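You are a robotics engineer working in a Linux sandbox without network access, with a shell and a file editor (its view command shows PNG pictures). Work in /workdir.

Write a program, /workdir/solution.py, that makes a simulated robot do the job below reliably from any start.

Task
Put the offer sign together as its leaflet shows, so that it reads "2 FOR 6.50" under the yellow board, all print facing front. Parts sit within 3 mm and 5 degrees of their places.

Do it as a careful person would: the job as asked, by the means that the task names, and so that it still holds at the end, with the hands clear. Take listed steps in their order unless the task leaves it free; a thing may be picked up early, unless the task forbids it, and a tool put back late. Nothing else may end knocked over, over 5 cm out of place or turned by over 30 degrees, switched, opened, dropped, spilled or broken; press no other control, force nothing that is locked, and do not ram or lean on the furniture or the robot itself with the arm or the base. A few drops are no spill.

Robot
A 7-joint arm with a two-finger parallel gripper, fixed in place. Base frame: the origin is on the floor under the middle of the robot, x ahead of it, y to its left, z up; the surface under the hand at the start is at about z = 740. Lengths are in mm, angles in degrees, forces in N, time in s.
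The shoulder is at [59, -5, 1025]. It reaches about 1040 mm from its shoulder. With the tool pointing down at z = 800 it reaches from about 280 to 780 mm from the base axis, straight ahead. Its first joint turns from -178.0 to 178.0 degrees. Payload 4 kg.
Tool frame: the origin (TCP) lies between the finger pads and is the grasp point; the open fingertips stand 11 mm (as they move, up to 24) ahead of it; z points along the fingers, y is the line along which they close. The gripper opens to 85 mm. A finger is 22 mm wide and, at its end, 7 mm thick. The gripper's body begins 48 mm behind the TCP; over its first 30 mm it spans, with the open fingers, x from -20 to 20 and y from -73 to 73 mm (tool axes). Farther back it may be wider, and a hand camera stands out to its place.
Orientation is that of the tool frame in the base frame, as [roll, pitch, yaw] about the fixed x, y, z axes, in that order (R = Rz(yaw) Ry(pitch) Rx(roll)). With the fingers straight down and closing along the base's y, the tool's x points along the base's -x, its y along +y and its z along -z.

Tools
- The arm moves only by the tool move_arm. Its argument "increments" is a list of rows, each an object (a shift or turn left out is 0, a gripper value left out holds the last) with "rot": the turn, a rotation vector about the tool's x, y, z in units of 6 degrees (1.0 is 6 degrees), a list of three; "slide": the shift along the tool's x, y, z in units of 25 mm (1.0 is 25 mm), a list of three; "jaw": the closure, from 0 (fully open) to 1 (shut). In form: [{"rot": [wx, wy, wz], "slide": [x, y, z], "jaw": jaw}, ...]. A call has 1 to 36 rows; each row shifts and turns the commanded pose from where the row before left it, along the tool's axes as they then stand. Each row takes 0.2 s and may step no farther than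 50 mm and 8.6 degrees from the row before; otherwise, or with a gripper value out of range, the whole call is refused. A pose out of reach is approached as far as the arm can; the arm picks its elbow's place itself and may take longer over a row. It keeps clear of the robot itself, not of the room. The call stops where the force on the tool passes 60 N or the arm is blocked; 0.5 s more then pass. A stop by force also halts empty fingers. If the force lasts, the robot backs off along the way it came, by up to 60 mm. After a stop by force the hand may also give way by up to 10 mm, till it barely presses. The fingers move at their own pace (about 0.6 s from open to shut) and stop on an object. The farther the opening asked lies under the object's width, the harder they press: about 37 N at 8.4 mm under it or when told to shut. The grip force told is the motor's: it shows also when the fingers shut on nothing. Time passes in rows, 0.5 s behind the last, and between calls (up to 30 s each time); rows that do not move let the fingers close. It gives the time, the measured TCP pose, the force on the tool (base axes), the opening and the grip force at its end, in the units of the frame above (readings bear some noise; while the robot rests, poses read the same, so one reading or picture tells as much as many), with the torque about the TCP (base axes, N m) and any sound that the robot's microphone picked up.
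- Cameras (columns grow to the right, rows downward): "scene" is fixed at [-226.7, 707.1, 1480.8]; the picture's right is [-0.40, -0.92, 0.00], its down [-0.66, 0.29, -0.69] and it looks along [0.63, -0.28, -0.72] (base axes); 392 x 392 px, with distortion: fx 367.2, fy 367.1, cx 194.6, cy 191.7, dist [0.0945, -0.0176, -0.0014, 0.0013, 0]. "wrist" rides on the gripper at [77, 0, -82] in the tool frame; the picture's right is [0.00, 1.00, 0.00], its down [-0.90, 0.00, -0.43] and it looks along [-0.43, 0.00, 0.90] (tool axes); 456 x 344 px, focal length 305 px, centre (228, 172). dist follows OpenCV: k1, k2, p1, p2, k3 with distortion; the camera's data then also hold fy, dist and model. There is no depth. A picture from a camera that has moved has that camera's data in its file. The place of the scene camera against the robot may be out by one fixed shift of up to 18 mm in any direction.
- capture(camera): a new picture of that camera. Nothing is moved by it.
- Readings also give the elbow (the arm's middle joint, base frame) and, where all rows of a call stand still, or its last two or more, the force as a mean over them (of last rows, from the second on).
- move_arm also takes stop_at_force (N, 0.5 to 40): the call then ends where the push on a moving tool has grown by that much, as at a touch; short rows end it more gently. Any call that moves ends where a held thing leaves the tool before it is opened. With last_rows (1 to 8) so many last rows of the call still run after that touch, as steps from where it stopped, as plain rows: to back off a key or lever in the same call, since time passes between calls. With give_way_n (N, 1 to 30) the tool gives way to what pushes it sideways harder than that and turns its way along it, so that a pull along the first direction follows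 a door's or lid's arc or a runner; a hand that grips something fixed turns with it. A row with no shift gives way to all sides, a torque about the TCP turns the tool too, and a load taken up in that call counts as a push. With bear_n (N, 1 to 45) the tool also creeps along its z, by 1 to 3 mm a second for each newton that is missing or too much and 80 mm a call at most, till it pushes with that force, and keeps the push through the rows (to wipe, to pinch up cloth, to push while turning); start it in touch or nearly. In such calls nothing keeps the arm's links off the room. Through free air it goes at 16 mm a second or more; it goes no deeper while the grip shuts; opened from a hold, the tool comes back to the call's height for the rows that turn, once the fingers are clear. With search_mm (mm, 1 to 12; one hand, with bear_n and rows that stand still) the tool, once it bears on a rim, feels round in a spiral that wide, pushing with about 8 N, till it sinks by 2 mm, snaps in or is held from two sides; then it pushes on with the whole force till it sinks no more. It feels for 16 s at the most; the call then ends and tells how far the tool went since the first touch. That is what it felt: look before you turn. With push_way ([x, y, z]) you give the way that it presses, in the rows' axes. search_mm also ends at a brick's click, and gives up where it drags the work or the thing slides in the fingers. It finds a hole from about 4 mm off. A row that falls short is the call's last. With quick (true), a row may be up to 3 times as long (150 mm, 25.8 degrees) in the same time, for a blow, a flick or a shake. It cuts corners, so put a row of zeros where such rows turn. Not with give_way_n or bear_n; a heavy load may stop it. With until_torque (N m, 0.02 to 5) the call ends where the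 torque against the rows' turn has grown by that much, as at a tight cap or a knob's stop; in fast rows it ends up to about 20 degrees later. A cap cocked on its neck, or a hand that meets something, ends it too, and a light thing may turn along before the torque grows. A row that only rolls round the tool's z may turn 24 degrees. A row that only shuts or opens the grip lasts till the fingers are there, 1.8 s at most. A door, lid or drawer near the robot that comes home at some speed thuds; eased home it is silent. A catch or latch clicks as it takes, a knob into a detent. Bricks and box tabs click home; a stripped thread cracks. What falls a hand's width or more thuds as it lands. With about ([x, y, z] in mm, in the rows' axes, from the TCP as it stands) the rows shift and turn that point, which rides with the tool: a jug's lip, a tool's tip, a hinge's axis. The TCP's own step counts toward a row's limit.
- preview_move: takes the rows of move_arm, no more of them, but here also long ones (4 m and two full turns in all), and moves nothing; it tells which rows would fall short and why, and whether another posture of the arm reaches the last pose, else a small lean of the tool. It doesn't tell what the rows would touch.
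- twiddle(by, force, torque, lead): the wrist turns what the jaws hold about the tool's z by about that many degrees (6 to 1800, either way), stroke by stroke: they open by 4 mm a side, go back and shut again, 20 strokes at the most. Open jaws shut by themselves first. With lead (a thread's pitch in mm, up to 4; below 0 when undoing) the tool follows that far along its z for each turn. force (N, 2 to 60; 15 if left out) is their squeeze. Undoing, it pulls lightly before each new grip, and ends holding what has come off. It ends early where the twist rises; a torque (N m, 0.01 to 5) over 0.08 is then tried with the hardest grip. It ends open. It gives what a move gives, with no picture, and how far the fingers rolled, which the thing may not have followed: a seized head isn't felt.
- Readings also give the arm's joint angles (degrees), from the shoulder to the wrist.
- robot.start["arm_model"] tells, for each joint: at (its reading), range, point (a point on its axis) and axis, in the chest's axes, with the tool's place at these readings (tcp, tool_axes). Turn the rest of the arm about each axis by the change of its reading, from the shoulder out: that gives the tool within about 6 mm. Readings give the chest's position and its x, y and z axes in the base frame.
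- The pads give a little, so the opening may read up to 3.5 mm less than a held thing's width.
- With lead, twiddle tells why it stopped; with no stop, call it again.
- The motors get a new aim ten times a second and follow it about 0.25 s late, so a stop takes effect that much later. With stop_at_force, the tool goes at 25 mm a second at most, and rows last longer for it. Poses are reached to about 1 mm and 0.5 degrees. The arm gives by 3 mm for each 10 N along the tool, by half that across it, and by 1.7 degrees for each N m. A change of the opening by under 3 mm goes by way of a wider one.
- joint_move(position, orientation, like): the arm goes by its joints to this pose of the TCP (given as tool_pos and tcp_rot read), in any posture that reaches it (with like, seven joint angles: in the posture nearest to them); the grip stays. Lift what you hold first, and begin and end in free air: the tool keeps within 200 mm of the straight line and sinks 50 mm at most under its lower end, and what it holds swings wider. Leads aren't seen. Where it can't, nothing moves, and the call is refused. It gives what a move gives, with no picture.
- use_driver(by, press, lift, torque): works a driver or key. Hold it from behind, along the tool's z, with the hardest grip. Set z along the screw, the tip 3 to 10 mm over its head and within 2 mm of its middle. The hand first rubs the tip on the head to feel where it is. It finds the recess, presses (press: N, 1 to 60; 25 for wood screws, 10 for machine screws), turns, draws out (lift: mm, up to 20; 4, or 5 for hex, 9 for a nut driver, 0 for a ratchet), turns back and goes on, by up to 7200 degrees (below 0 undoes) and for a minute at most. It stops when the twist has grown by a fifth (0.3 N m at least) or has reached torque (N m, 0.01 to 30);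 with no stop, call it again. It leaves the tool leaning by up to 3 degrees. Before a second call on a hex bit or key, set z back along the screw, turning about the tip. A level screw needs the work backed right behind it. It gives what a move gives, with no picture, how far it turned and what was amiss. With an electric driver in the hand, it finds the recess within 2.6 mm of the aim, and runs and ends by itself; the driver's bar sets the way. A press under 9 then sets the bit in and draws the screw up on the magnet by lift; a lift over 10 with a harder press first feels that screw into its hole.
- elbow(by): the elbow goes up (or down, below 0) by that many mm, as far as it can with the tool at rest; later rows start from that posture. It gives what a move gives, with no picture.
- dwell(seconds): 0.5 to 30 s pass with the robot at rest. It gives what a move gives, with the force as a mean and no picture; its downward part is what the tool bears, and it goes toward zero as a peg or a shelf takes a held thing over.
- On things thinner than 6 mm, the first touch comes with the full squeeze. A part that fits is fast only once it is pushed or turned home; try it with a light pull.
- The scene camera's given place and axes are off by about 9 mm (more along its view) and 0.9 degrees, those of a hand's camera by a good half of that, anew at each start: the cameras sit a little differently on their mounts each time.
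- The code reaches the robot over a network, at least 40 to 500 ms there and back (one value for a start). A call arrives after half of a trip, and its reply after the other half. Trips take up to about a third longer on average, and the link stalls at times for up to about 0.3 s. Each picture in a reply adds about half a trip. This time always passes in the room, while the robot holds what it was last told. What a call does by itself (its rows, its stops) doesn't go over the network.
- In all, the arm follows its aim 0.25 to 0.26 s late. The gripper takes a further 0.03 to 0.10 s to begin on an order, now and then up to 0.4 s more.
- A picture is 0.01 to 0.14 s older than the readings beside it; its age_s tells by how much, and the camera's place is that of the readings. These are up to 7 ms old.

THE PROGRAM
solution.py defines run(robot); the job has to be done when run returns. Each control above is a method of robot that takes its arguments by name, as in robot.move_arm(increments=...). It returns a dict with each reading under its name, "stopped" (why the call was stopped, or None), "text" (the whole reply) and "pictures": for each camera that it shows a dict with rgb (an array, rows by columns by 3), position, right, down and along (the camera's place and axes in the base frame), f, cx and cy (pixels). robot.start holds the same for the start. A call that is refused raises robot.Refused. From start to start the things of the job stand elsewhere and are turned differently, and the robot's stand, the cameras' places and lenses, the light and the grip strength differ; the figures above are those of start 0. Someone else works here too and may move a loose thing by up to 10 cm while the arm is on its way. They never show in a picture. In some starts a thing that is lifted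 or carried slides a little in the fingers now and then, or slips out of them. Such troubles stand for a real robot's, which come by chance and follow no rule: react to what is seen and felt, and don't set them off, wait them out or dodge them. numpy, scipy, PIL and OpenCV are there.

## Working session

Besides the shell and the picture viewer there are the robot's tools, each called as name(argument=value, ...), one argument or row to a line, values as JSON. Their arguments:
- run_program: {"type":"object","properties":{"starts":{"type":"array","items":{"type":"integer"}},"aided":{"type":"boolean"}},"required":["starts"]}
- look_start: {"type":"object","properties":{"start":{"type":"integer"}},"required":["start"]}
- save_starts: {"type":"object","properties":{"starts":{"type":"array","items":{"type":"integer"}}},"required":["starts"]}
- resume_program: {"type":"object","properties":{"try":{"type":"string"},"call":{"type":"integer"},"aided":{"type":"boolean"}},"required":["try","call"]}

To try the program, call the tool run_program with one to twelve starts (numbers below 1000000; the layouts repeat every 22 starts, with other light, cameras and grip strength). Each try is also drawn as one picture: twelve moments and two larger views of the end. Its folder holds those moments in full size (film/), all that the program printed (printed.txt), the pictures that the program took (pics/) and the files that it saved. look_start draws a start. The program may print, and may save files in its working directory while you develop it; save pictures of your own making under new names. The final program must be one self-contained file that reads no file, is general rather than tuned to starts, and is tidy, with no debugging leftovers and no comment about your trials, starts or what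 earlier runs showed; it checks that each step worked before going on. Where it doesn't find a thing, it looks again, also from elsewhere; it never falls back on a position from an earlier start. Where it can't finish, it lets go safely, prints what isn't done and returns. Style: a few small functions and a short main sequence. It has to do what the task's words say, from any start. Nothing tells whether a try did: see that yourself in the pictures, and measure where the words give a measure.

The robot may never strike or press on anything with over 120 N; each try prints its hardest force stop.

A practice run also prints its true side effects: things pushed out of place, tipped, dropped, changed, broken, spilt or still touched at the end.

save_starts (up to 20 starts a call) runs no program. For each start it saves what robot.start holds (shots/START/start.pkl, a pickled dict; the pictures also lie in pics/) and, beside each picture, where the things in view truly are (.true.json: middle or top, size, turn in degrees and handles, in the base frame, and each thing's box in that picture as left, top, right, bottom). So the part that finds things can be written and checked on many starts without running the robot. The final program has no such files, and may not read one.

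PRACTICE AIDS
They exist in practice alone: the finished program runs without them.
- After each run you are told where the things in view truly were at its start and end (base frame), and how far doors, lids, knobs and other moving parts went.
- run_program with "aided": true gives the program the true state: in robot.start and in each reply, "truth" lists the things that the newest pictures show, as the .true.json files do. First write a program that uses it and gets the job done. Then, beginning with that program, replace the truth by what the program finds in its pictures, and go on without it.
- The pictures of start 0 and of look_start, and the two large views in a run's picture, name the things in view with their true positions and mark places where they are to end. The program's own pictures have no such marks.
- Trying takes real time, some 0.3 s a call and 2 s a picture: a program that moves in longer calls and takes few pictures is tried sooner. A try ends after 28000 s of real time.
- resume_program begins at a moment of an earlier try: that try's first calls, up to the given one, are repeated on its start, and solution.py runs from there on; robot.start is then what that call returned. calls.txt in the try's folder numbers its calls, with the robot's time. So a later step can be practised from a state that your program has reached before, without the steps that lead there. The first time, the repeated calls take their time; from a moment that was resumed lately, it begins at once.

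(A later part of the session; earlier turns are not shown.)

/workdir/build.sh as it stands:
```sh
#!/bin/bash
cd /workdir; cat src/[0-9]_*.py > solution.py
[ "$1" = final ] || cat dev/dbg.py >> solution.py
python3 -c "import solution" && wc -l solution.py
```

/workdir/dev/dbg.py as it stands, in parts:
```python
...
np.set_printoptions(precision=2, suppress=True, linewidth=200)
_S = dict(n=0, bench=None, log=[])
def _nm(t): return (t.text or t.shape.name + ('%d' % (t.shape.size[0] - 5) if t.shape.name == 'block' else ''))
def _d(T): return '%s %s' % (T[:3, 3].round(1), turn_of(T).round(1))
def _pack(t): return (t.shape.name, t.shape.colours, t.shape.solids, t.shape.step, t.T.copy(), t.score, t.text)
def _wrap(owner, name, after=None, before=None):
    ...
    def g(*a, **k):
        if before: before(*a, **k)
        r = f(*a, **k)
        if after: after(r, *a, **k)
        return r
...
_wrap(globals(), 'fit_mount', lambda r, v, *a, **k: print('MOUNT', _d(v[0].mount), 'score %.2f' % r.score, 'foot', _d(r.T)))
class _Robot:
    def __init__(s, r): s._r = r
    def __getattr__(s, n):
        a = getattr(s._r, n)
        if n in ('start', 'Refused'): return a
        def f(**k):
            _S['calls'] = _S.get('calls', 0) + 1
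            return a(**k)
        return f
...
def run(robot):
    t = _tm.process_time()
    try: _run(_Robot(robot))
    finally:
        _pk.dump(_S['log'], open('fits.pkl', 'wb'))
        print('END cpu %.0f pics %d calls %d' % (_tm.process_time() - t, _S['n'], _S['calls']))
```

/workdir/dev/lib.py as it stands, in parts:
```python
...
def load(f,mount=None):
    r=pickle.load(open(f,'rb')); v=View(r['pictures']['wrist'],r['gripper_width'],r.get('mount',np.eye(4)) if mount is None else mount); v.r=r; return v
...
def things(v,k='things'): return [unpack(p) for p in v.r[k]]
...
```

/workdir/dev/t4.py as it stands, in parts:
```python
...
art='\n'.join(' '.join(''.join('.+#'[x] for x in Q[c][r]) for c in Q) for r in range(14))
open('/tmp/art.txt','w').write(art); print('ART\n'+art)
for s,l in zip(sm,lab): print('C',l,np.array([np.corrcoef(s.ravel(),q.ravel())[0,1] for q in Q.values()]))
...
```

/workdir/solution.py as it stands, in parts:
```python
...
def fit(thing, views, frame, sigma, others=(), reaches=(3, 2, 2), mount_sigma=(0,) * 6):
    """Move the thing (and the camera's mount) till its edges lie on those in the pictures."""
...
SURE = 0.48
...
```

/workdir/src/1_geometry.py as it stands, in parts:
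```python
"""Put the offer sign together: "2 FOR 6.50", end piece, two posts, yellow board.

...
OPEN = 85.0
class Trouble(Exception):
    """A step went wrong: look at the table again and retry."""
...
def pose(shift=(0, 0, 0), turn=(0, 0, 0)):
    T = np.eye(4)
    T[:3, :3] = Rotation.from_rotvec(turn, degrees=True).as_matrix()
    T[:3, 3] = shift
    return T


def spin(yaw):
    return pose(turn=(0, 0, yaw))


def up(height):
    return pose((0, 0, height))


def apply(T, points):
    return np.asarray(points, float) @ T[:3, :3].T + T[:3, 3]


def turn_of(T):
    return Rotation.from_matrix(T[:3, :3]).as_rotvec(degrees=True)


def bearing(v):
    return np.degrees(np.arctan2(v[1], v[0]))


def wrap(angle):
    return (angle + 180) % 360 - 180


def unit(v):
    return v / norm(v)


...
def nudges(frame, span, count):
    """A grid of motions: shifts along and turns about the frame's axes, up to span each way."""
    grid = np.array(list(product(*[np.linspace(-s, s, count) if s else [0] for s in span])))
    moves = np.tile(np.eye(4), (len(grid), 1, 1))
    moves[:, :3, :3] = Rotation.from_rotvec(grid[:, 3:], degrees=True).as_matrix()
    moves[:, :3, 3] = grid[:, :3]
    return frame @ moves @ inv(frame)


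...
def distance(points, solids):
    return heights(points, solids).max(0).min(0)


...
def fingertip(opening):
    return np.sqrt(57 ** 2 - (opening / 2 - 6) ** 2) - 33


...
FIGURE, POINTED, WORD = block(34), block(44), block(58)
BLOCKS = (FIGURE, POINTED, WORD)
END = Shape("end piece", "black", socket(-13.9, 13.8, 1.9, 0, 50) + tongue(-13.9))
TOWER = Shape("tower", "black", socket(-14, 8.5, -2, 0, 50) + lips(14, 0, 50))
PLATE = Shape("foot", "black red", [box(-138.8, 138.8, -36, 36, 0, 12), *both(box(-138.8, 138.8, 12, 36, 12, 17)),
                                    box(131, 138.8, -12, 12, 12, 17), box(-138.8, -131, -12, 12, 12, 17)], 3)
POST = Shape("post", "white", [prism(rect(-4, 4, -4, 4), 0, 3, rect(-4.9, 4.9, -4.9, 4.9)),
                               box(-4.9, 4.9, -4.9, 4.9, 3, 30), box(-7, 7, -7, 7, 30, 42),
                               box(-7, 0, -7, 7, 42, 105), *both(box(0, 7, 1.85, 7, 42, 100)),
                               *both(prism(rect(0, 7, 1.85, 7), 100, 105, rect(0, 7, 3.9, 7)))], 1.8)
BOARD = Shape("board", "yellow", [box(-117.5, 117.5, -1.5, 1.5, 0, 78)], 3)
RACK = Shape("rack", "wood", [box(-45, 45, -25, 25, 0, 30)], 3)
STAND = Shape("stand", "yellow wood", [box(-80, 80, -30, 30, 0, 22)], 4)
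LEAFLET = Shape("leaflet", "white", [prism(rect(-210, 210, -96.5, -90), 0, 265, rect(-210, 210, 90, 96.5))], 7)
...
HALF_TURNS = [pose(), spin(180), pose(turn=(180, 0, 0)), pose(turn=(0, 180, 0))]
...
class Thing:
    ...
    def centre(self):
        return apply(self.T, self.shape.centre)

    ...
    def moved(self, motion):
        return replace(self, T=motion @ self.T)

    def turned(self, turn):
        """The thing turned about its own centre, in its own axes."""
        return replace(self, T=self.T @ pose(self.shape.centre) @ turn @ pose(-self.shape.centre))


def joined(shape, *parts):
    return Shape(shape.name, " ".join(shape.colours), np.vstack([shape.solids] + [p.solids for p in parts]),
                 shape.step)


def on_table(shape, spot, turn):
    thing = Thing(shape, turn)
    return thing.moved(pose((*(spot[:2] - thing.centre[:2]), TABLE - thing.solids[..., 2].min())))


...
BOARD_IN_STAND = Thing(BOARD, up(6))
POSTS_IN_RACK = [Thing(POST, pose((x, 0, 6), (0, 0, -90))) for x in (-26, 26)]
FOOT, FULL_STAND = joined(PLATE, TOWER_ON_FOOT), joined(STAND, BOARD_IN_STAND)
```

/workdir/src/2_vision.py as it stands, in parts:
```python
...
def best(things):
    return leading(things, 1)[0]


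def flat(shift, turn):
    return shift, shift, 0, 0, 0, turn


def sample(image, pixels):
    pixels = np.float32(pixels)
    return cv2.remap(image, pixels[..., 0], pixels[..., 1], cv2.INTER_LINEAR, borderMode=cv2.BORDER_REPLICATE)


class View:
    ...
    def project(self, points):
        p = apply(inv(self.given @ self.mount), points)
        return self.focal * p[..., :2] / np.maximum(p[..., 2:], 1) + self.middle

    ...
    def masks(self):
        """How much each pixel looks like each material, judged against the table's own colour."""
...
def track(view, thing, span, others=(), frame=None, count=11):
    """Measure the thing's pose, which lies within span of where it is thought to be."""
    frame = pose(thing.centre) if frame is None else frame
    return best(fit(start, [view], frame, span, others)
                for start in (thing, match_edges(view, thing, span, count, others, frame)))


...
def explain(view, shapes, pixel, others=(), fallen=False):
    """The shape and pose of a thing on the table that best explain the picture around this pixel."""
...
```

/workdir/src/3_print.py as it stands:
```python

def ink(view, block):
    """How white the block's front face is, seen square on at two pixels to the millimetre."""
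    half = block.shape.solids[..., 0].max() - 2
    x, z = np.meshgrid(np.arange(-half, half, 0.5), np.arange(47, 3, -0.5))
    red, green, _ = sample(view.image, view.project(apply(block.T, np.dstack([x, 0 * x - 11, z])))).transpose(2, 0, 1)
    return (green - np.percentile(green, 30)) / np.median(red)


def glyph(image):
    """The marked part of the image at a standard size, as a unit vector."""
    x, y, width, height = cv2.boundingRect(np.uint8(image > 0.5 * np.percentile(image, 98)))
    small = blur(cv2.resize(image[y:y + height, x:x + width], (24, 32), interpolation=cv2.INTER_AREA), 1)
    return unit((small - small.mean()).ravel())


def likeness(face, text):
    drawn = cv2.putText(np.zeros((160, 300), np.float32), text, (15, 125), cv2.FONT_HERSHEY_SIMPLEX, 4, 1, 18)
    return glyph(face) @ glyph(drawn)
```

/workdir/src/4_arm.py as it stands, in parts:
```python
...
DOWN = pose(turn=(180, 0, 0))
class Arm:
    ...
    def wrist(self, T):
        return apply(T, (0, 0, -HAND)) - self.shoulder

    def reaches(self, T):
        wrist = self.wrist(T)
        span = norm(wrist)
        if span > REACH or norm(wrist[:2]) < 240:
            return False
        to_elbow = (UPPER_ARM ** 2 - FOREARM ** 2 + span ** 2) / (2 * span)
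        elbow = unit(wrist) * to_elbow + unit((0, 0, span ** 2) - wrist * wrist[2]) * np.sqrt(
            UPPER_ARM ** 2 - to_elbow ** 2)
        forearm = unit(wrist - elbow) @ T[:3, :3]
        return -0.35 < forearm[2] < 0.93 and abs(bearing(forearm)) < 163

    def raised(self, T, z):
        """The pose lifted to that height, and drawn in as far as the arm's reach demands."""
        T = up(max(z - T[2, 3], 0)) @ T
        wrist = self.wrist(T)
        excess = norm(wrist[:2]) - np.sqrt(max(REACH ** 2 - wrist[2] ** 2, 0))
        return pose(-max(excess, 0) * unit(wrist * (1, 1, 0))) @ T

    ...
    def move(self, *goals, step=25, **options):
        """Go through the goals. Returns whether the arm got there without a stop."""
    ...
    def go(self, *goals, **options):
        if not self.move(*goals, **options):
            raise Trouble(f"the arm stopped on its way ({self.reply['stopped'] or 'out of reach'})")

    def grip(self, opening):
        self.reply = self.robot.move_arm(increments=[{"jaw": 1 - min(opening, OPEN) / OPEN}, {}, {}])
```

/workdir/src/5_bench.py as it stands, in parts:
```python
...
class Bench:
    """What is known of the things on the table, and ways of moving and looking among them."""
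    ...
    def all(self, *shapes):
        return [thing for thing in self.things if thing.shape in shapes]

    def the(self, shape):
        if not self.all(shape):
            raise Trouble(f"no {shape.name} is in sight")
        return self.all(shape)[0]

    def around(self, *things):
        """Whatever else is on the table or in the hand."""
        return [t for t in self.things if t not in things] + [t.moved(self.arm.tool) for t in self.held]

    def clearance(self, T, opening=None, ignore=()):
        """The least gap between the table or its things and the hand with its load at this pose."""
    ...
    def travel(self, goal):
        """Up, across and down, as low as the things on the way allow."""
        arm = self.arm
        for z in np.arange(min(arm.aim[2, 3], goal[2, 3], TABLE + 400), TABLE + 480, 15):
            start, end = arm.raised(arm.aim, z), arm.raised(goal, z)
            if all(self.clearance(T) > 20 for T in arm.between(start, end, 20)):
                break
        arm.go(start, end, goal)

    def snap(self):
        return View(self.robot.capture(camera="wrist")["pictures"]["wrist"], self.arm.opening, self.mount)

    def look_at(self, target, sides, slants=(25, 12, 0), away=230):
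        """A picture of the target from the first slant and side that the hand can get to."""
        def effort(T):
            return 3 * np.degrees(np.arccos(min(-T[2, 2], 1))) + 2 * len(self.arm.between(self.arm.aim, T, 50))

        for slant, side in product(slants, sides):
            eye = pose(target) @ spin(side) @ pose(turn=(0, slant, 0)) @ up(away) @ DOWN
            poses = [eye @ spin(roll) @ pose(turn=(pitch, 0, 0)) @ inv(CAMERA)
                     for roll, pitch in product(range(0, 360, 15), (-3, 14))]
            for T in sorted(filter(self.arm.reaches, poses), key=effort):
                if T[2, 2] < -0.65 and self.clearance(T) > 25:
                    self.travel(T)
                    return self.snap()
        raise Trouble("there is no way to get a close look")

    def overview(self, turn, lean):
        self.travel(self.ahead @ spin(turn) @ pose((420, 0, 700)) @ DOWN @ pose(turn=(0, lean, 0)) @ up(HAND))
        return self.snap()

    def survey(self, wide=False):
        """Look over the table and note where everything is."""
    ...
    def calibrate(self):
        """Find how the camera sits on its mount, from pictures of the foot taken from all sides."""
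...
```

```bash
cd /workdir; python3 - <<'EOF'
art=open('/tmp/art.txt').read().split('\n')[1:]
open('src/3_print.py','w').write('''
# The left 30 mm of each block's front, in cells of 3 mm.
PRINTS = dict(zip(("2", "5", "0", "3", "6.", "8.", "FOR"), np.array([".+#".index(c) for c in "".join("""
'''+'\n'.join(art)+'''
""".split())]).reshape(13, 7, 10).transpose(1, 0, 2)))


def front_of(view, thing, image, xs, zs):
    """The image as it lies on the thing's front face, seen square on."""
    x, z = np.meshgrid(xs, zs)
    return sample(image, view.project(apply(thing.T, np.dstack([x, 0 * x - thing.shape.size[1] / 2, z]))))


def facing(view, thing):
    return -thing.T[:3, 1] @ unit(view.eye - thing.centre)


def read_block(view, block):
    """The block with its front where the print is, and with its text if that shows."""
    flip = HALF_TURNS[2]
    shown = block if facing(view, block) > 0 else block.turned(flip)
    if facing(view, shown) < 0.2:
        return block
    left = 2 - block.shape.solids[..., 0].max()
    face = front_of(view, shown, view.image, left + np.arange(0, 30, 0.5), np.arange(43, 4, -0.5))
    ink = cv2.resize(face[..., 1], (10, 13), interpolation=cv2.INTER_AREA)
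    if ink.std() < 0.08 * np.median(face[..., 0]):
        return shown.turned(flip)
    likeness, text = max((np.corrcoef(ink.ravel(), cells.ravel())[0, 1], text) for text, cells in PRINTS.items()
                         if SHAPE_OF[text] is block.shape)
    return replace(shown, text=text) if likeness > 0.75 else block


def read_board(view, board):
    """The board with its front where the red print is."""
    shown = board if facing(view, board) > 0 else board.turned(spin(180))
    face = front_of(view, shown, view.image, np.arange(-80, 80), np.arange(40, 62))
    redness = np.log((face[..., 0] + 8) / (face[..., 1] + 8))
    return shown if np.ptp(np.percentile(redness, (30, 90))) > 0.25 else shown.turned(spin(180))

''')
s=open('src/1_geometry.py').read()
s=s.replace("if s else [0]","if s >= 1 else [0]")
s=s.replace('BLOCKS = (FIGURE, POINTED, WORD)\n','BLOCKS = (FIGURE, POINTED, WORD)\nSHAPE_OF = {"2": FIGURE, "5": FIGURE, "0": FIGURE, "3": FIGURE, "6.": POINTED, "8.": POINTED, "FOR": WORD}\n')
open('src/1_geometry.py','w').write(s)
s=open('src/4_arm.py').read()
s=s.replace("return -0.35 < forearm[2] < 0.93 and abs(bearing(forearm)) < 163","return elbow[:2] @ unit(wrist[:2]) > 40 and -0.35 < forearm[2] < 0.92 and abs(bearing(forearm)) < 160")
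s=s.replace('''    def grip(self''','''    def raise_elbow(self):
        if abs(self.reply["joint angles"][2]) > 35:
            self.reply = self.robot.elbow(by=200)
            self.aim = self.tool

    def grip(self''')
open('src/4_arm.py','w').write(s)
s=open('src/5_bench.py').read()
s=s.replace('''        arm = self.arm
        for z in''','''        arm = self.arm
        arm.raise_elbow()
        for z in''')
s=s.replace('''    def around(self''','''    def update(self, old, *new):
        self.things = [thing for thing in self.things if thing is not old] + list(new)

    def around(self''')
s=s.replace('''    def look_at(self''','''    def measure(self, view, thing, span, frame=None):
        """Update the thing's pose from this picture."""
        seen = track(view, thing, span, self.around(thing), frame)
        if seen.score < 0.4:
            raise Trouble(f"the {thing.shape.name} is not where it was")
        self.update(thing, seen)
        return seen

    def look_at(self''')
open('src/5_bench.py','w').write(s)
EOF
cat > src/6_job.py <<'EOF'

# ---------------------------------------------------------------- finding the next part

def look_at_front(bench, thing, away=220):
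    front = bearing(-thing.T[:, 1])
    sides = front + np.array([-20, 20, -45, 45])
    return bench.look_at(thing.centre, sides, (35, 25, 17, 0, -20), away)


def inspect(bench, thing):
    """Measure a block or the end piece from close by, and read its print."""
    view = look_at_front(bench, thing)
    shapes = BLOCKS if thing.shape in BLOCKS else [thing.shape]
    seen = explain(view, shapes, view.project(thing.centre), bench.around(thing), not thing.upright)
    if seen.score < SURE:
        raise Trouble(f"a {thing.shape.name} is not where it was")
    seen = read_block(view, seen) if thing.shape in BLOCKS else seen
    bench.update(thing, seen)
    return seen


def locate_block(bench, step):
    unread = [t for t in bench.all(*BLOCKS) if t.text in (None, step.name)]
    for block in sorted(unread, key=lambda t: (not t.text, t.shape is not step.shape, bearing(t.centre))):
        for _ in range(2):
            block = block if block.text else inspect(bench, block)
        if block.text == step.name:
            return block
    raise Trouble(f'no block reads "{step.name}"')


def locate_end(bench, step):
    return inspect(bench, bench.the(END))


def locate_post(bench, step):
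    rack = bench.the(RACK)
    side = bearing(rack.centre - bench.arm.shoulder)
    view = bench.look_at(rack.centre + (0, 0, 50), side + np.array([150, -150]), away=250)
    rack = bench.measure(view, rack, flat(5, 3))
    bench.things = [t for t in bench.things if t.shape is not POST]
    for hole in [post.moved(rack.T) for post in POSTS_IN_RACK]:
        post = best(track(view, hole.turned(spin(yaw)), (0.3, 0.3, 0, 2, 2, 4), [rack], hole.T @ up(12))
                    for yaw in range(0, 360, 90))
        bench.things += [post] * (post.score > 0.5)
    return bench.the(POST)


def locate_board(bench, step):
    full = bench.the(FULL_STAND)
    side = bearing(full.T[:, 1] * np.sign(full.T[:3, 1] @ (bench.arm.shoulder - full.centre)))
    view = bench.look_at(full.centre, [side], away=330)
    full = bench.measure(view, full, flat(5, 2))
    stand = Thing(STAND, full.T)
    board = track(view, BOARD_IN_STAND.moved(full.T), (5, 0.5, 0, 2, 0, 0.3), [stand], full.T @ up(14))
    board = read_board(view, board)
    bench.update(full, stand, board)
    return board


# ---------------------------------------------------------------- handling

Grasp = namedtuple("Grasp", "T width")
BACK = up(-55)


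def grasps(shape, rolls, leans, bites=(12,)):
    """Tool poses in the part's axes. roll is the camera's side, bite the fingers' depth."""
    for bite, lean, roll in product(bites, leans, rolls):
        across = 0 if roll % 180 else 1
        anchor = pose((0 if across else shape.centre[0], 0, shape.size[2] - 18))
        yield Grasp(anchor @ spin(roll) @ DOWN @ pose(turn=(0, lean, 0)) @ up(bite - fingertip(shape.size[across])),
                    shape.size[across])


def setting_grasps(shape):
    leans = (0, 12, -12, 24, -24)
    return grasps(shape, *{POST: ((0, 180, 90, 270), leans), BOARD: ((0, 180), leans)}.get(shape, ([180], [0])))


def allowed(bench, part, grasp, lift=40):
    """Whether the hand can come to this grasp of the part, and lift it."""
    T = part.T @ grasp.T
    way = [T, T @ up(-25), T @ BACK, up(lift) @ T]
    return (T[2, 2] < -0.6 and all(map(bench.arm.reaches, way))
            and all(bench.clearance(T, min(grasp.width + 18, OPEN), [part]) > 1.5 for T in way))


def pick(bench, part, grasp):
    arm = bench.arm
    bench.travel(part.T @ grasp.T @ BACK)
    part = bench.measure(bench.snap(), part, (0, 3, 0, 0, 0, 0.3) if part.shape is BOARD else flat(3, 3))
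    arm.grip(grasp.width + 18)
    arm.go(part.T @ grasp.T, stop_at_force=4)
    arm.grip(0)
    if abs(arm.opening - grasp.width) > 2.5:
        raise Trouble(f"the fingers missed the {part.shape.name}")
    off = inv(arm.tool) @ part.T @ grasp.T
    bench.update(part)
    bench.held = [replace(part, T=pose(off[:3, 3] * (1, 0, 1), turn_of(off) * (0, 1, 0)) @ inv(grasp.T))]
    arm.go(up(40) @ arm.aim, stop_at_force=15)


def look_in_hand(bench):
    """Take a picture, and measure from it how the part now sits in the fingers."""
    view, tool, part = bench.snap(), bench.arm.tool, bench.held[0]
    if part.shape is not BOARD:
        bench.held = [track(view, part.moved(tool), (6, 0.3, 6, 0.2, 6, 0.2), frame=tool, count=15).moved(inv(tool))]
    return view


def release(bench):
    arm, part = bench.arm, bench.held.pop().moved(bench.arm.tool)
    arm.grip(arm.opening + 18)
    arm.go(arm.aim @ BACK, step=10)
    arm.grip(OPEN)
    bench.things.append(part)
    return part


def free_spots(bench, near):
    """Places on the bare table within easy reach, the nearest first."""
    spots = [apply(bench.ahead @ spin(turn), (radius, 0, 0))
             for turn, radius in product(range(-45, 46, 3), range(380, 681, 20))]
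    patch = np.mgrid[-40:41:10, -40:41:10, :1].reshape(3, -1).T
    solids = np.vstack([thing.solids for thing in bench.around(near)])
    for spot in sorted(spots, key=lambda spot: norm(spot - near.centre)):
        bare = np.max([sample(view.masks["table"], view.project(spot + patch)[None]) for view in bench.views], 0)
        if bare.mean() > 0.9 and distance(spot + patch + (0, 0, 8), solids).min() > 20:
            yield spot


def restage(bench, part):
    """Stand the part where the hand can take it the right way."""
    possible = [g for g in grasps(part.shape, (180, 0, 90, 270), (0, 15, -15, 30, -30, 45, -45), (12, 0))
                if allowed(bench, part, g)]
    setting = next(setting_grasps(part.shape))
    yaws = sorted(range(0, 360, 20), key=lambda yaw: abs(wrap(yaw - bearing(part.T[:, 0]))))
    for spot in free_spots(bench, part):
        for grasp, yaw in product(possible, yaws):
            goal = on_table(part.shape, spot, spin(yaw))
            if (allowed(bench, goal, grasp)
                    and all(allowed(bench, goal.turned(spin(a)), setting) for a in (-15, 15))):
                pick(bench, part, grasp)
                bench.travel(up(30) @ goal.T @ grasp.T)
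                look_in_hand(bench)
                bench.arm.move(up(-3) @ goal.T @ inv(bench.held[0].T), step=2, stop_at_force=3)
                return bench.update(release(bench), goal)
    raise Trouble(f"the {part.shape.name} cannot be taken")


def fetch(bench, step):
    """Get the step's part into the hand, held so that it can be set in."""
    for _ in range(4):
        part = step.locate(bench, step)
        goal = Thing(step.shape, bench.the(bench.sign).T @ step.place)
        for grasp in setting_grasps(step.shape):
            if allowed(bench, part, grasp) and allowed(bench, goal, grasp, step.depth + 15):
                return pick(bench, part, grasp)
        restage(bench, part)
    raise Trouble(f"the {step.shape.name} would not stand where it can be taken")


# ---------------------------------------------------------------- assembly

Step = namedtuple("Step", "name shape locate place mates depth")


def leaflet_steps():
    """place is on the foot, mates are the parts that take this one, depth is how far it slides in."""
    x = -102.9
    for index, name in enumerate(("2", "FOR", "6.", "5", "0", "end piece")):
        shape = SHAPE_OF.get(name, END)
        half = shape.solids[..., 0].max()
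        yield Step(name, shape, locate_end if shape is END else locate_block, pose((x + 0.3 + half, 0, 12)), [index], 50)
        x += 0.3 + 2 * half
    yield Step("left post", POST, locate_post, pose((-118.9, 0, 32)), [0], 30)
    yield Step("right post", POST, locate_post, pose((118.9, 0, 32), (0, 0, 180)), [6], 30)
    yield Step("board", BOARD, locate_board, up(74), [7, 8], 63)


def sight_joint(bench, step):
    """With the part over its joint: its seat, and how far the joint's mouth lies off that."""
    aside = pose((70, 50, 0)) if step.shape is BOARD else pose()
    over = up(step.depth + 14) @ bench.the(bench.sign).T @ step.place @ inv(bench.held[0].T)
    bench.travel(bench.arm.raised(min(over @ aside, over @ DOWN @ aside @ DOWN, key=lambda T: norm(bench.arm.wrist(T))), 0))
    view, sign = look_in_hand(bench), bench.the(bench.sign)
    sign = bench.measure(view, sign, flat(4, 1.5), sign.T @ step.place)
    parts, shifts = [part.moved(sign.T) for part in bench.seated], []
    for mate in [parts[index] for index in step.mates]:
        others = bench.around(sign) + [part for part in parts if part is not mate] + [Thing(PLATE, sign.T)]
        shifts.append(fit(mate, [view], sign.T, flat(0.5, 0), others).centre - mate.centre)
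    return sign.T @ step.place, pose(np.mean(shifts, axis=0))


def insert(bench, step):
    arm = bench.arm
    play = pose((0 if step.shape in (POST, BOARD) else 0.6, 0, 0))
    for dx, dy in (0, 0), (0, 0), (1.5, 0), (-1.5, 0), (0, 1.5), (0, -1.5), (3, 0), (-3, 0):
        seat, shift = sight_joint(bench, step)
        mouth, grip = shift @ seat @ play @ pose((dx, dy, step.depth)), inv(bench.held[0].T)
        arm.go(up(12) @ mouth @ grip, step=10)
        arm.go(up(4) @ mouth @ grip, step=4)
        if arm.move(up(-10) @ mouth @ grip, step=1.2, stop_at_force=4):
            break
        arm.go(up(12) @ arm.aim, step=4)
    else:
        raise Trouble(f"the {step.shape.name} does not enter its joint")
    if arm.move(up(10) @ seat @ grip, step=4, stop_at_force=10):
        arm.move(up(-6) @ seat @ grip, step=1.2, stop_at_force=8)
    if abs((arm.tool @ bench.held[0].T - seat)[2, 3]) > 2.5:
        raise Trouble(f"the {step.shape.name} does not go home")


def confirm(bench, step):
    """Let go, and see that the part sits in its place."""
    part, view = release(bench), bench.snap()
    sign = bench.the(bench.sign)
    sign = bench.measure(view, sign, flat(4, 1.5), sign.T @ step.place)
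    part = bench.measure(view, part, (1, 1, 1, 0.5, 0.5, 2))
    off = inv(sign.T @ step.place) @ part.T
    bench.seated.append(Thing(step.shape, step.place))
    bench.sign = joined(PLATE, *bench.seated)
    bench.update(part)
    bench.update(sign, Thing(bench.sign, sign.T))
    return off


def run(robot):
    bench = Bench(robot)
    bench.survey()
    bench.calibrate()
    bench.survey()
    for step in leaflet_steps():
        fetch(bench, step)
        insert(bench, step)
        confirm(bench, step)
    bench.overview(0, 27)
EOF
python3 - <<'EOF'
s=open('/workdir/dev/dbg.py').read()
s=s.replace("_S = dict(","_LOG = open('log.txt', 'w') if __name__ != 'solution' else None\ndef _p(*a): print(*a, file=_LOG, flush=True)\n_S = dict(")
head,tail=s.split("_S = dict(")
tail=tail.replace("print(","_p(")
tail=tail.replace("class _Robot:",'''def _fitlog(tag):
    def f(r, view, thing, *a, **k):
        if _S.get('quiet'): return
        v = view[0] if isinstance(view, list) else view
        _S['log'].append((v.n, tag, _pack(r)))
        _p('   ', tag, _nm(r), '%.2f' % r.score, _d(inv(thing.T) @ r.T) if isinstance(thing, Thing) and tag in ('track', 'mate') else _d(r.T))
    return f
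for _n in ('track', 'explain', 'read_block', 'read_board'): _wrap(globals(), _n, _fitlog(_n))
for _n in ('find', 'fit_mount'): _wrap(globals(), _n, lambda *a, **k: _S.update(quiet=False), lambda *a, **k: _S.update(quiet=True))
_wrap(globals(), 'fetch', before=lambda b, s: _p('FETCH', s.name, 'call', _S['calls']))
_wrap(globals(), 'restage', before=lambda b, t, *a: _p('RESTAGE', _nm(t), _d(t.T)))
_wrap(globals(), 'pick', lambda r, b, t, g, *a: _p('  PICKED', _nm(t), 'grasp', _d(g.T), 'w', b.arm.opening, b.arm.reply['grasp_force']))
_wrap(globals(), 'sight_joint', lambda r, b, s: _p('    shift', r[0][:3, :3].T @ r[1][:3, 3]))
_wrap(globals(), 'insert', lambda r, b, s: _p('  SEAT', _d(inv(b.the(b.sign).T @ s.place) @ b.arm.tool @ b.held[0].T)))
_wrap(globals(), 'confirm', lambda r, b, s: _p('DONE', s.name, _d(r) if r is not None else ''))
_ti = Trouble.__init__
def _tinit(s, *a): _ti(s, *a); _p('TROUBLE', *a, 'call', _S['calls'])
Trouble.__init__ = _tinit
class _Robot:''')
tail=tail.replace('''            return a(**k)''','''            r = a(**k)
            if n in ('elbow', 'joint_move'): _p('  ' + n, np.array(r['joint angles']).round(), r['stopped'] or '')
            extra = {x: r[x] for x in r if x not in _KEYS}
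            if extra: _p('  EXTRA', n, _S['calls'], extra)
            return r''')
tail=tail.replace("class _Robot:","_KEYS = ('stopped text clock tool_pos tcp_rot ft_force ft_torque gripper_width grasp_force elbow pictures truth').split() + ['joint angles', 'mean force', 'chest position', 'chest axes']\nclass _Robot:")
tail=tail.replace('''    finally:''','''    except Exception as e:
        import traceback; _p(traceback.format_exc()); print('EXC', repr(e))
    finally:''')
open('/workdir/dev/dbg.py','w').write(head+"_S = dict("+tail)
EOF
./build.sh
cat > dev/plan.py <<'EOF'
exec(open('/workdir/dev/lib.py').read())
N={'two':'2','five':'5','zero':'0','three':'3','six':'6.','eight':'8.'}
def bench_of(i):
    class R: start=pickle.load(open(f'/workdir/shots/{i}/start.pkl','rb'))
    b=Bench(R); T={}
    for f in glob.glob(f'/workdir/shots/{i}/pics/*.true.json'):
        d=json.load(open(f))
        for t in (d if isinstance(d,list) else d['things']): T[t['name'],tuple(t['centre'])]=t
    for (n,c),t in T.items():
        tx=N.get(n.split()[1]) if n.startswith('figure') else 'FOR' if n=='word block' else None
        sh=SHAPE_OF[tx] if tx else {'sign foot':FOOT,'end piece':END,'grooved post':POST,'offer board':BOARD}.get(n)
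        if sh: b.things.append(Thing(sh,pose(c,(0,0,t['yaw']))@pose(-sh.centre),1,tx))
    P=b.all(POST); b.things.append(on_table(RACK,(P[0].centre+P[-1].centre)/2,spin(bearing(P[0].T[:,0])+90)))
    b.things.append(Thing(STAND,b.the(BOARD).T@up(-6)))
    three=[t for t in b.things if t.text=='3']
    if three: b.things.append(on_table(LEAFLET,three[0].centre+(90,425,0) if i!=16 else np.array([494,-713]),spin(-45 if i!=16 else -133)))
    return b
if __name__=='__main__':
  for i in range(22):
    b=bench_of(i); out=[]
    for k,st in enumerate(leaflet_steps()):
        c=[t for t in b.all(st.shape) if t.text in (None,st.name)]
        if not c: out.append(st.name+':?'); continue
        part=c[0]; goal=Thing(st.shape,b.the(FOOT).T@st.place)
        G=list(setting_grasps(st.shape)); ok=[j for j,g in enumerate(G) if allowed(b,part,g) and allowed(b,goal,g,st.depth+15)]
        if ok: s=str(ok[0])
        else: s='R%d'%len([g for g in grasps(part.shape,(180,0,90,270),(0,15,-15,30,-30,45,-45)) if g.width<80 and allowed(b,part,g)])+('' if any(allowed(b,goal,g,st.depth+15) for g in G) else '!GOAL')
        out.append(st.name[:5]+':'+s); b.things.remove(part)
    print(i,*out)
EOF
python3 dev/plan.py 2>&1 | grep -v -i warn
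```

```text
1083 solution.py
  return np.sqrt(57 ** 2 - (opening / 2 - 6) ** 2) - 33
0 2:0 FOR:0 6.:0 5:0 0:0 end p:0 left :5 right:5 board:0
1 2:R10 FOR:R13 6.:R10 5:0 0:R16 end p:0 left :1 right:1 board:0
2 2:0 FOR:0 6.:0 5:R16 0:0 end p:R1 left :1 right:1 board:0
3 2:0 FOR:0 6.:0 5:0 0:R15 end p:R5 left :5 right:5 board:0
4 2:0 FOR:0 6.:R1 5:0 0:R2 end p:R12 left :0 right:0 board:0
5 2:0 FOR:0 6.:0 5:R15 0:R8 end p:0 left :1 right:0 board:0
6 2:0 FOR:0 6.:0 5:0 0:R2 end p:R3 left :0 right:1 board:0
7 2:R16 FOR:0 6.:0 5:0 0:R2 end p:0 left :5 right:5 board:0
8 2:0 FOR:0 6.:R9 5:0 0:0 end p:0 left :1 right:1 board:0
9 2:R16 FOR:0 6.:0 5:0 0:0 end p:0 left :1 right:5 board:0
10 2:0 FOR:0 6.:0 5:0 0:R6 end p:R2 left :5 right:1 board:0
11 2:0 FOR:0 6.:0 5:R2 0:0 end p:0 left :0 right:0 board:3
12 2:R17 FOR:0 6.:0 5:0 0:0 end p:R6 left :1 right:1 board:0
13 2:0 FOR:0 6.:0 5:0 0:R3 end p:R11 left :1 right:1 board:0
14 2:0 FOR:0 6.:0 5:R13 0:0 end p:R4 left :1 right:5 board:R4
15 2:R16 FOR:0 6.:0 5:R5 0:0 end p:0 left :0 right:0 board:R4
16 2:0 FOR:0 6.:R12 5:0 0:0 end p:0 left :5 right:5 board:0
17 2:R15 FOR:0 6.:R17 5:0 0:0 end p:R0 left :0 right:1 board:0
18 2:0 FOR:0 6.:0 5:0 0:R3 end p:R8 left :0 right:0 board:0
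19 2:0 FOR:0 6.:0 5:R11 0:0 end p:R10 left :0 right:0 board:0
20 2:R12 FOR:R8 6.:0 5:0 0:0 end p:0 left :0 right:0 board:0
21 2:0 FOR:0 6.:0 5:R5 0:0 end p:0 left :1 right:1 board:3
```

run_program(
  starts=[132,141],
)

```text
start 132: the program ran to its end; ended at 397 s after 158 calls; force stops 0; side effects: none; picture: runs/012_start132/film.png
truly, at the start (base frame, mm): sign foot middle [332.0, 477.0, 771.0], turned -47.0 degrees; figure two block middle [219.0, 327.0, 765.0], turned -30.0 degrees; word block middle [214.0, 633.0, 765.0], turned 27.0 degrees; figure six block middle [576.0, 226.0, 765.0], turned -29.0 degrees; figure five block middle [445.0, 593.0, 765.0], turned 152.0 degrees; figure zero block middle [317.0, 328.0, 765.0], turned -178.0 degrees; end piece middle [99.0, 563.0, 765.0], turned -49.0 degrees; grooved post middle [556.0, 491.0, 798.0], turned -136.0 degrees; grooved post middle [592.0, 454.0, 798.0], turned -136.0 degrees; offer board middle [432.0, 512.0, 785.0], turned -44.0 degrees; figure three block middle [483.0, 281.0, 765.0], turned -40.0 degrees; pen carton middle [559.0, 99.0, 749.0], turned 44.0 degrees; card holder middle [432.0, 511.0, 751.0], turned -44.0 degrees; figure eight block middle [158.0, 430.0, 765.0], turned -50.0 degrees; index tab carton middle [672.0, 205.0, 749.0], turned 49.0 degrees; post holder middle [574.0, 473.0, 755.0], turned -46.0 degrees
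truly, at the end (base frame, mm): sign foot middle [332.0, 477.0, 771.0], turned -47.0 degrees; figure two block middle [272.0, 542.0, 777.0], turned -47.0 degrees; word block middle [304.0, 508.0, 777.0], turned -47.0 degrees; figure six block middle [338.0, 471.0, 777.0], turned -47.0 degrees; figure five block middle [365.0, 442.0, 777.0], turned -48.0 degrees; end piece middle [99.0, 563.0, 765.0], turned -49.0 degrees; grooved post middle [556.0, 491.0, 798.0], turned -136.0 degrees; grooved post middle [592.0, 454.0, 798.0], turned -136.0 degrees; offer board middle [432.0, 512.0, 785.0], turned -44.0 degrees; figure eight block middle [158.0, 430.0, 765.0], turned -50.0 degrees; card holder middle [432.0, 511.0, 751.0], turned -44.0 degrees
truly, parts that move: brown mailer left inner wall turns from 90 (shut) to 0 (open) degrees: 0 at the start, 0 to 0 on the way, 0 at the end; brown mailer left wall top turns from 90 (shut) to 0 (open) degrees: 0 at the start, 0 to 0 on the way, 0 at the end; brown mailer left outer wall turns from 90 (shut) to 0 (open) degrees: -0 at the start, -0 to -0 on the way, -0 at the end
EXC Trouble('the end piece is not where it was')

start 141: the program ran to its end; ended at 409 s after 170 calls; force stops 0; side effects: none; picture: runs/012_start141/film.png
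truly, at the start (base frame, mm): sign foot middle [394.0, 401.0, 771.0], turned -44.0 degrees; figure two block middle [363.0, 270.0, 765.0], turned 57.0 degrees; word block middle [489.0, 122.0, 765.0], turned 94.0 degrees; figure six block middle [667.0, 292.0, 765.0], turned -143.0 degrees; figure five block middle [108.0, 606.0, 765.0], turned 114.0 degrees; figure zero block middle [475.0, 540.0, 765.0], turned -42.0 degrees; end piece middle [259.0, 414.0, 765.0], turned -112.0 degrees; grooved post middle [607.0, 419.0, 798.0], turned -130.0 degrees; grooved post middle [647.0, 385.0, 798.0], turned -130.0 degrees; offer board middle [416.0, 511.0, 785.0], turned -41.0 degrees; pen carton middle [594.0, 64.0, 749.0], turned 44.0 degrees; brown mailer left inner wall middle [689.0, 12.0, 741.0], turned to 0.0 degrees (shut 90.0, open 0.0); brown mailer left wall top middle [713.0, -12.0, 741.0], turned to 0.0 degrees (shut 90.0, open 0.0); brown mailer left front ear middle [685.0, -102.0, 741.0], turned to -0.0 degrees (shut 90.0, open 0.0); brown mailer left outer wall middle [736.0, -36.0, 741.0], turned to -0.0 degrees (shut 90.0, open 0.0); figure three block middle [518.0, 245.0, 765.0], turned -40.0 degrees
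truly, at the end (base frame, mm): sign foot middle [394.0, 401.0, 771.0], turned -44.0 degrees; figure two block middle [330.0, 462.0, 777.0], turned -43.0 degrees; word block middle [364.0, 431.0, 777.0], turned -43.0 degrees; figure six block middle [401.0, 396.0, 777.0], turned -43.0 degrees; figure five block middle [429.0, 369.0, 777.0], turned -44.0 degrees; end piece middle [259.0, 414.0, 765.0], turned -112.0 degrees; grooved post middle [607.0, 419.0, 798.0], turned -130.0 degrees; grooved post middle [647.0, 385.0, 798.0], turned -130.0 degrees; offer board middle [416.0, 511.0, 785.0], turned -41.0 degrees; figure eight block middle [193.0, 394.0, 765.0], turned -50.0 degrees; card holder middle [415.0, 510.0, 751.0], turned -41.0 degrees; post holder middle [627.0, 402.0, 755.0], turned -40.0 degrees; sign leaflet middle [662.0, 622.0, 873.0], turned -45.0 degrees; pen carton middle [594.0, 64.0, 749.0], turned 44.0 degrees
truly, parts that move: brown mailer left inner wall turns from 90 (shut) to 0 (open) degrees: 0 at the start, 0 to 0 on the way, 0 at the end; brown mailer left wall top turns from 90 (shut) to 0 (open) degrees: 0 at the start, 0 to 0 on the way, 0 at the end; brown mailer left front ear turns from 90 (shut) to 0 (open) degrees: -0 at the start, -0 to -0 on the way, -0 at the end; brown mailer left outer wall turns from 90 (shut) to 0 (open) degrees: -0 at the start, -0 to -0 on the way, -0 at the end; brown mailer left lid wing turns from 90 (shut) to 0 (open) degrees: 0 at the start, 0 to 0 on the way, 0 at the end
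EXC Trouble('a end piece is not where it was')
```

```bash
cd /workdir; sed -n '/FETCH 2/,/DONE 2/p' runs/012_start141/log.txt | cut -c1-260; grep -E "DONE|SEAT|shift|elbow|MOUNT" runs/012_start132/log.txt | cut -c1-150; tail -22 runs/012_start132/log.txt | grep -v '^  File\|^    [a-z~^]*[ (.]*[a-z]*(' | cut -c1-200;  grep -A4 "FETCH end" runs/012_start141/log.txt
```

```text
FETCH 2 call 37
  EXTRA move_arm 38 {"joints allow a turn about the tool's z of": [360.0, -120.0]}
  move True {} err [-1.4  0.1  2.1] [ 0.1  0.  -0. ] F [-1.9, 0.9, 0.3] Tq [0.01, -0.02, 0.02] w 85.1  call 38
  EXTRA capture 39 {'taken': ''}
  [pic 17 call 39 t=121] q [-35.  43. -48. 125. -50.   8. 176.]
    explain block34 0.87 [519.9 244.1 740. ] [  0.    0.  -39.9]
    read_block 3 0.87 [519.9 244.1 740. ] [  0.    0.  -39.9]
  elbow [-35.  43. -48. 125. -50.   8. 176.] 
  EXTRA elbow 40 {'out of reach, approached as far as the arm can': 'row 1'}
  EXTRA move_arm 41 {"joints allow a turn about the tool's z of": [150.0, -330.0]}
  EXTRA capture 42 {'taken': ''}
  [pic 18 call 42 t=129] q [ 74.  36.  55. 112. -32.  50. -57.]
    explain block34 0.80 [363.7 272.6 740. ] [ 0.   0.  56.9]
    read_block 2 0.80 [363.7 272.6 740. ] [ 0.   0.  56.9]
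RESTAGE 2 [363.7 272.6 740. ] [ 0.   0.  56.9]
  elbow [ 48.  27.  14. 111.  -3.  43. -86.] 
  EXTRA elbow 43 {'out of reach, approached as far as the arm can': 'row 1'}
  EXTRA move_arm 44 {"joints allow a turn about the tool's z of": [250.0, -220.0]}
  EXTRA capture 45 {'taken': ''}
  [pic 19 call 45 t=137] q [ 28.  31. -19. 110.  15.  41.   2.]
    track 2 0.83 [-0.2 -0.3  0. ] [0.  0.  0.3]
  EXTRA move_arm 46 {"joints allow a turn about the tool's z of": [250.0, -220.0]}
  EXTRA move_arm 47 {"joints allow a turn about the tool's z of": [250.0, -220.0]}
  move True {'stop_at_force': 4} err [-0.2 -0.1  0.7] [0.3 0.2 0.2] F [0.8, -0.4, 0.3] Tq [0.01, -0.01, 0.02] w 40.2  call 47
  EXTRA move_arm 48 {"joints allow a turn about the tool's z of": [250.0, -220.0]}
  EXTRA move_arm 49 {"joints allow a turn about the tool's z of": [250.0, -220.0]}
  move True {'stop_at_force': 15} err [-0.3  1.4 -1.1] [0.2 0.  0.1] F [0.0, 0.4, 1.0] Tq [-0.03, 0.0, -0.03] w 21.9  call 49
  PICKED 2 grasp [ 0.   0.  43.8] [180.   0.   0.] w 21.9 26.5
  EXTRA move_arm 50 {"joints allow a turn about the tool's z of": [320.0, -160.0]}
  EXTRA capture 51 {'taken': ''}
  [pic 20 call 51 t=149] q [ 13.  37. -35. 114.  33.  40.  51.]
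    track 2 0.71 [0.9 0.5 0.6] [-0.1  0.2  0. ]
  EXTRA move_arm 52 {"joints allow a turn about the tool's z of": [320.0, -160.0], 'stopped in row 18': "the force on the tool changed by as much as was asked; the commanded pose now lies on the row's line, as far along as the tool got"}
  move False {'step': 2, 'stop_at_force': 3} err [ 0.2 -0.5 -3.6] [-0.2  0.  -0.1] F [0.6, 0.1, 0.3] Tq [-0.04, 0.03, -0.01] w 21.9 stopped in row 18: the force on the tool changed by as much as was asked; the commanded pose now lies on the row's line, as far 
  EXTRA move_arm 53 {"joints allow a turn about the tool's z of": [320.0, -160.0]}
  EXTRA move_arm 54 {"joints allow a turn about the tool's z of": [320.0, -160.0]}
  EXTRA move_arm 55 {"joints allow a turn about the tool's z of": [320.0, -160.0]}
  elbow [ 22.  30. -20. 113.  16.  40.  68.] 
  EXTRA elbow 56 {'out of reach, approached as far as the arm can': 'row 1'}
  EXTRA move_arm 57 {"joints allow a turn about the tool's z of": [210.0, -260.0]}
  EXTRA capture 58 {'taken': ''}
  [pic 21 call 58 t=165] q [ 43.  29.  11. 107.  -5.  40. -20.]
    explain block34 0.86 [373.2 241.1 740. ] [  0.   0. 120.]
    read_block 2 0.86 [373.2 241.1 740. ] [  0.   0. 120.]
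  EXTRA move_arm 59 {"joints allow a turn about the tool's z of": [140.0, -340.0]}
  EXTRA capture 60 {'taken': ''}
  [pic 22 call 60 t=168] q [ 58.  30.  29. 114. -22.  41. -76.]
    track 2 0.74 [-0.  -0.4  0. ] [0.  0.  0.2]
  EXTRA move_arm 61 {"joints allow a turn about the tool's z of": [140.0, -340.0]}
  EXTRA move_arm 62 {"joints allow a turn about the tool's z of": [140.0, -340.0]}
  move True {'stop_at_force': 4} err [-0.   0.2  0.5] [-0.   0.  -0.1] F [0.3, 0.4, 0.2] Tq [0.0, -0.01, 0.0] w 40.5  call 62
  EXTRA move_arm 63 {"joints allow a turn about the tool's z of": [140.0, -340.0]}
  EXTRA move_arm 64 {"joints allow a turn about the tool's z of": [140.0, -340.0]}
  move True {'stop_at_force': 15} err [ 1.  -0.6 -0.1] [-0.  0. -0.] F [-0.4, -0.2, -0.3] Tq [-0.01, 0.04, -0.02] w 22.0  call 64
  PICKED 2 grasp [-0.  -0.  43.8] [  0. 180.   0.] w 22.0 26.4
  EXTRA move_arm 65 {"joints allow a turn about the tool's z of": [290.0, -140.0]}
  EXTRA move_arm 66 {"joints allow a turn about the tool's z of": [290.0, -140.0]}
  EXTRA capture 67 {'taken': ''}
  [pic 23 call 67 t=186] q [ 48.  43. -21.  83.  17.  58.  64.]
    track 2 0.65 [-0.2 -0.1  0.3] [ 0.  -0.3  0.1]
    track foot 0.78 [-0.4  1.   0. ] [0.  0.  0.2]
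    shift [ 0.04 -0.02  0.  ]
  EXTRA move_arm 68 {"joints allow a turn about the tool's z of": [290.0, -140.0]}
  EXTRA move_arm 69 {"joints allow a turn about the tool's z of": [290.0, -140.0]}
  EXTRA move_arm 70 {"joints allow a turn about the tool's z of": [290.0, -140.0]}
  move True {'step': 1.2, 'stop_at_force': 4} err [ 0.1 -0.6 -0. ] [-0.3 -0.2  0.4] F [0.5, 2.6, -0.8] Tq [0.11, -0.07, -0.02] w 22.0  call 70
  EXTRA move_arm 71 {"joints allow a turn about the tool's z of": [290.0, -140.0]}
  move True {'step': 4, 'stop_at_force': 10} err [ 0.  -0.4 -0.6] [ 0.1 -0.2  0.1] F [1.1, 3.3, 0.2] Tq [0.07, -0.03, -0.08] w 22.0  call 71
  EXTRA move_arm 72 {"joints allow a turn about the tool's z of": [290.0, -140.0], 'stopped in row 14': "the force on the tool changed by as much as was asked; the commanded pose now lies on the row's line, as far along as the tool got"}
  move False {'step': 1.2, 'stop_at_force': 8} err [ 0.1 -0.3 -6.3] [ 0.2 -0.3 -0. ] F [1.0, 0.9, 0.8] Tq [0.06, -0.03, 0.01] w 22.0 stopped in row 14: the force on the tool changed by as much as was asked; the commanded pose now lies on the row's line, as far
  SEAT [ 0.1 -0.5  0.3] [-0.2 -0.3  0. ]
  EXTRA move_arm 73 {"joints allow a turn about the tool's z of": [290.0, -140.0]}
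  EXTRA move_arm 74 {"joints allow a turn about the tool's z of": [290.0, -140.0]}
  EXTRA move_arm 75 {"joints allow a turn about the tool's z of": [290.0, -140.0]}
  EXTRA capture 76 {'taken': ''}
  [pic 24 call 76 t=205] q [ 47.  44. -21.  83.  17.  57.  64.]
    track foot 0.81 [-0.  -0.3  0. ] [0. 0. 0.]
    track 2 0.80 [ 0.9 -0.4 -1.5] [0.1 0.  0.1]
DONE 2 [ 1.1 -0.5 -1.2] [-0.1 -0.3  0.2]
  elbow [ 63.  34.  -2.  80.   3.  64. 130.] 
  EXTRA elbow 20 {'out of reach, approached as far as the arm can': 'row 1'}
MOUNT [  5.6   2.  -10.8] [-0.  -0.1 -0.1] score 0.58 foot [331.6 476.7 740. ] [  0.    0.  -47.3]
  elbow [ 76.  47.  14.  67. -14.  67. -90.] 
  EXTRA elbow 26 {'out of reach, approached as far as the arm can': 'row 1'}
  elbow [-21.  35. -41. 125. -46.  12. 176.] 
  EXTRA elbow 39 {'out of reach, approached as far as the arm can': 'row 1'}
  elbow [ 72.  33.  28. 103. -24.  45.  39.] 
  EXTRA elbow 42 {'out of reach, approached as far as the arm can': 'row 1'}
    shift [0.09 0.   0.  ]
  SEAT [1.  0.5 0.6] [ 0.1 -0.   0.1]
DONE 2 [ 0.8  0.2 -0.6] [ 0.1 -0.2 -0.3]
  elbow [  85.   53.   22.   61.  -16.   73. -149.] 
  EXTRA elbow 66 {'out of reach, approached as far as the arm can': 'row 1'}
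  elbow [ 70.  60. -17.  51.  15.  71. 123.] 
  EXTRA elbow 74 {'out of reach, approached as far as the arm can': 'row 1'}
    shift [-0.05  0.21  0.  ]
  SEAT [0.3 0.  1.2] [ 0.  -0.1  0.1]
DONE FOR [0.5 0.3 0.1] [ 0.1 -0.  -0.1]
  elbow [  34.   33.   20.   98.  -24.   42. -139.] 
  EXTRA elbow 89 {'out of reach, approached as far as the arm can': 'row 1'}
  elbow [ 14.  48. -17.  78.  16.  57. 116.] 
  EXTRA elbow 97 {'out of reach, approached as far as the arm can': 'row 1'}
    shift [0.4  0.15 0.  ]
  SEAT [ 0.5 -0.1  0.1] [ 0.1  0.1 -0.2]
DONE 6. [ 0.4  0.2 -0. ] [ 0.   0.2 -0.4]
    shift [-0.01  0.21  0.  ]
  SEAT [0.5 0.2 0.4] [-0.1 -0.1 -0.1]
DONE 5 [0.5 0.1 0.1] [-0.1  0.1 -0.1]
    shift [0.04 0.2  0.  ]
    shift [0.06 0.22 0.  ]
    shift [0.07 0.17 0.  ]
  SEAT [ 0.1 -0.1  0.9] [-0.2 -0.2 -0.1]
DONE 0 [ 0.6 -0.2 -0.1] [-0.1 -0.  -0. ]
    ~~~~~^^^^^^^^^^^^^
    r = f(*a, **k)
    ~~~~~~~^^^^^^^^^^^^^
    r = f(*a, **k)
    ~~~~^^^^^^^^^^^^^^^^^^^^
    r = f(*a, **k)
    part = bench.measure(bench.snap(), part, (0, 3, 0, 0, 0, 0.3) if part.shape is BOARD else flat(3, 3))
    raise Trouble(f"the {thing.shape.name} is not where it was")
<run_path>.Trouble: the end piece is not where it was

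END cpu 49 pics 41 calls 158
FETCH end piece call 168
  EXTRA move_arm 169 {"joints allow a turn about the tool's z of": [130.0, -330.0]}
  EXTRA capture 170 {'taken': ''}
  [pic 43 call 170 t=409] q [ 82.  34.  33. 103. -17.  49. -85.]
    explain end piece 0.43 [254.3 418.2 740. ] [ 0.   0.  55.2]
```

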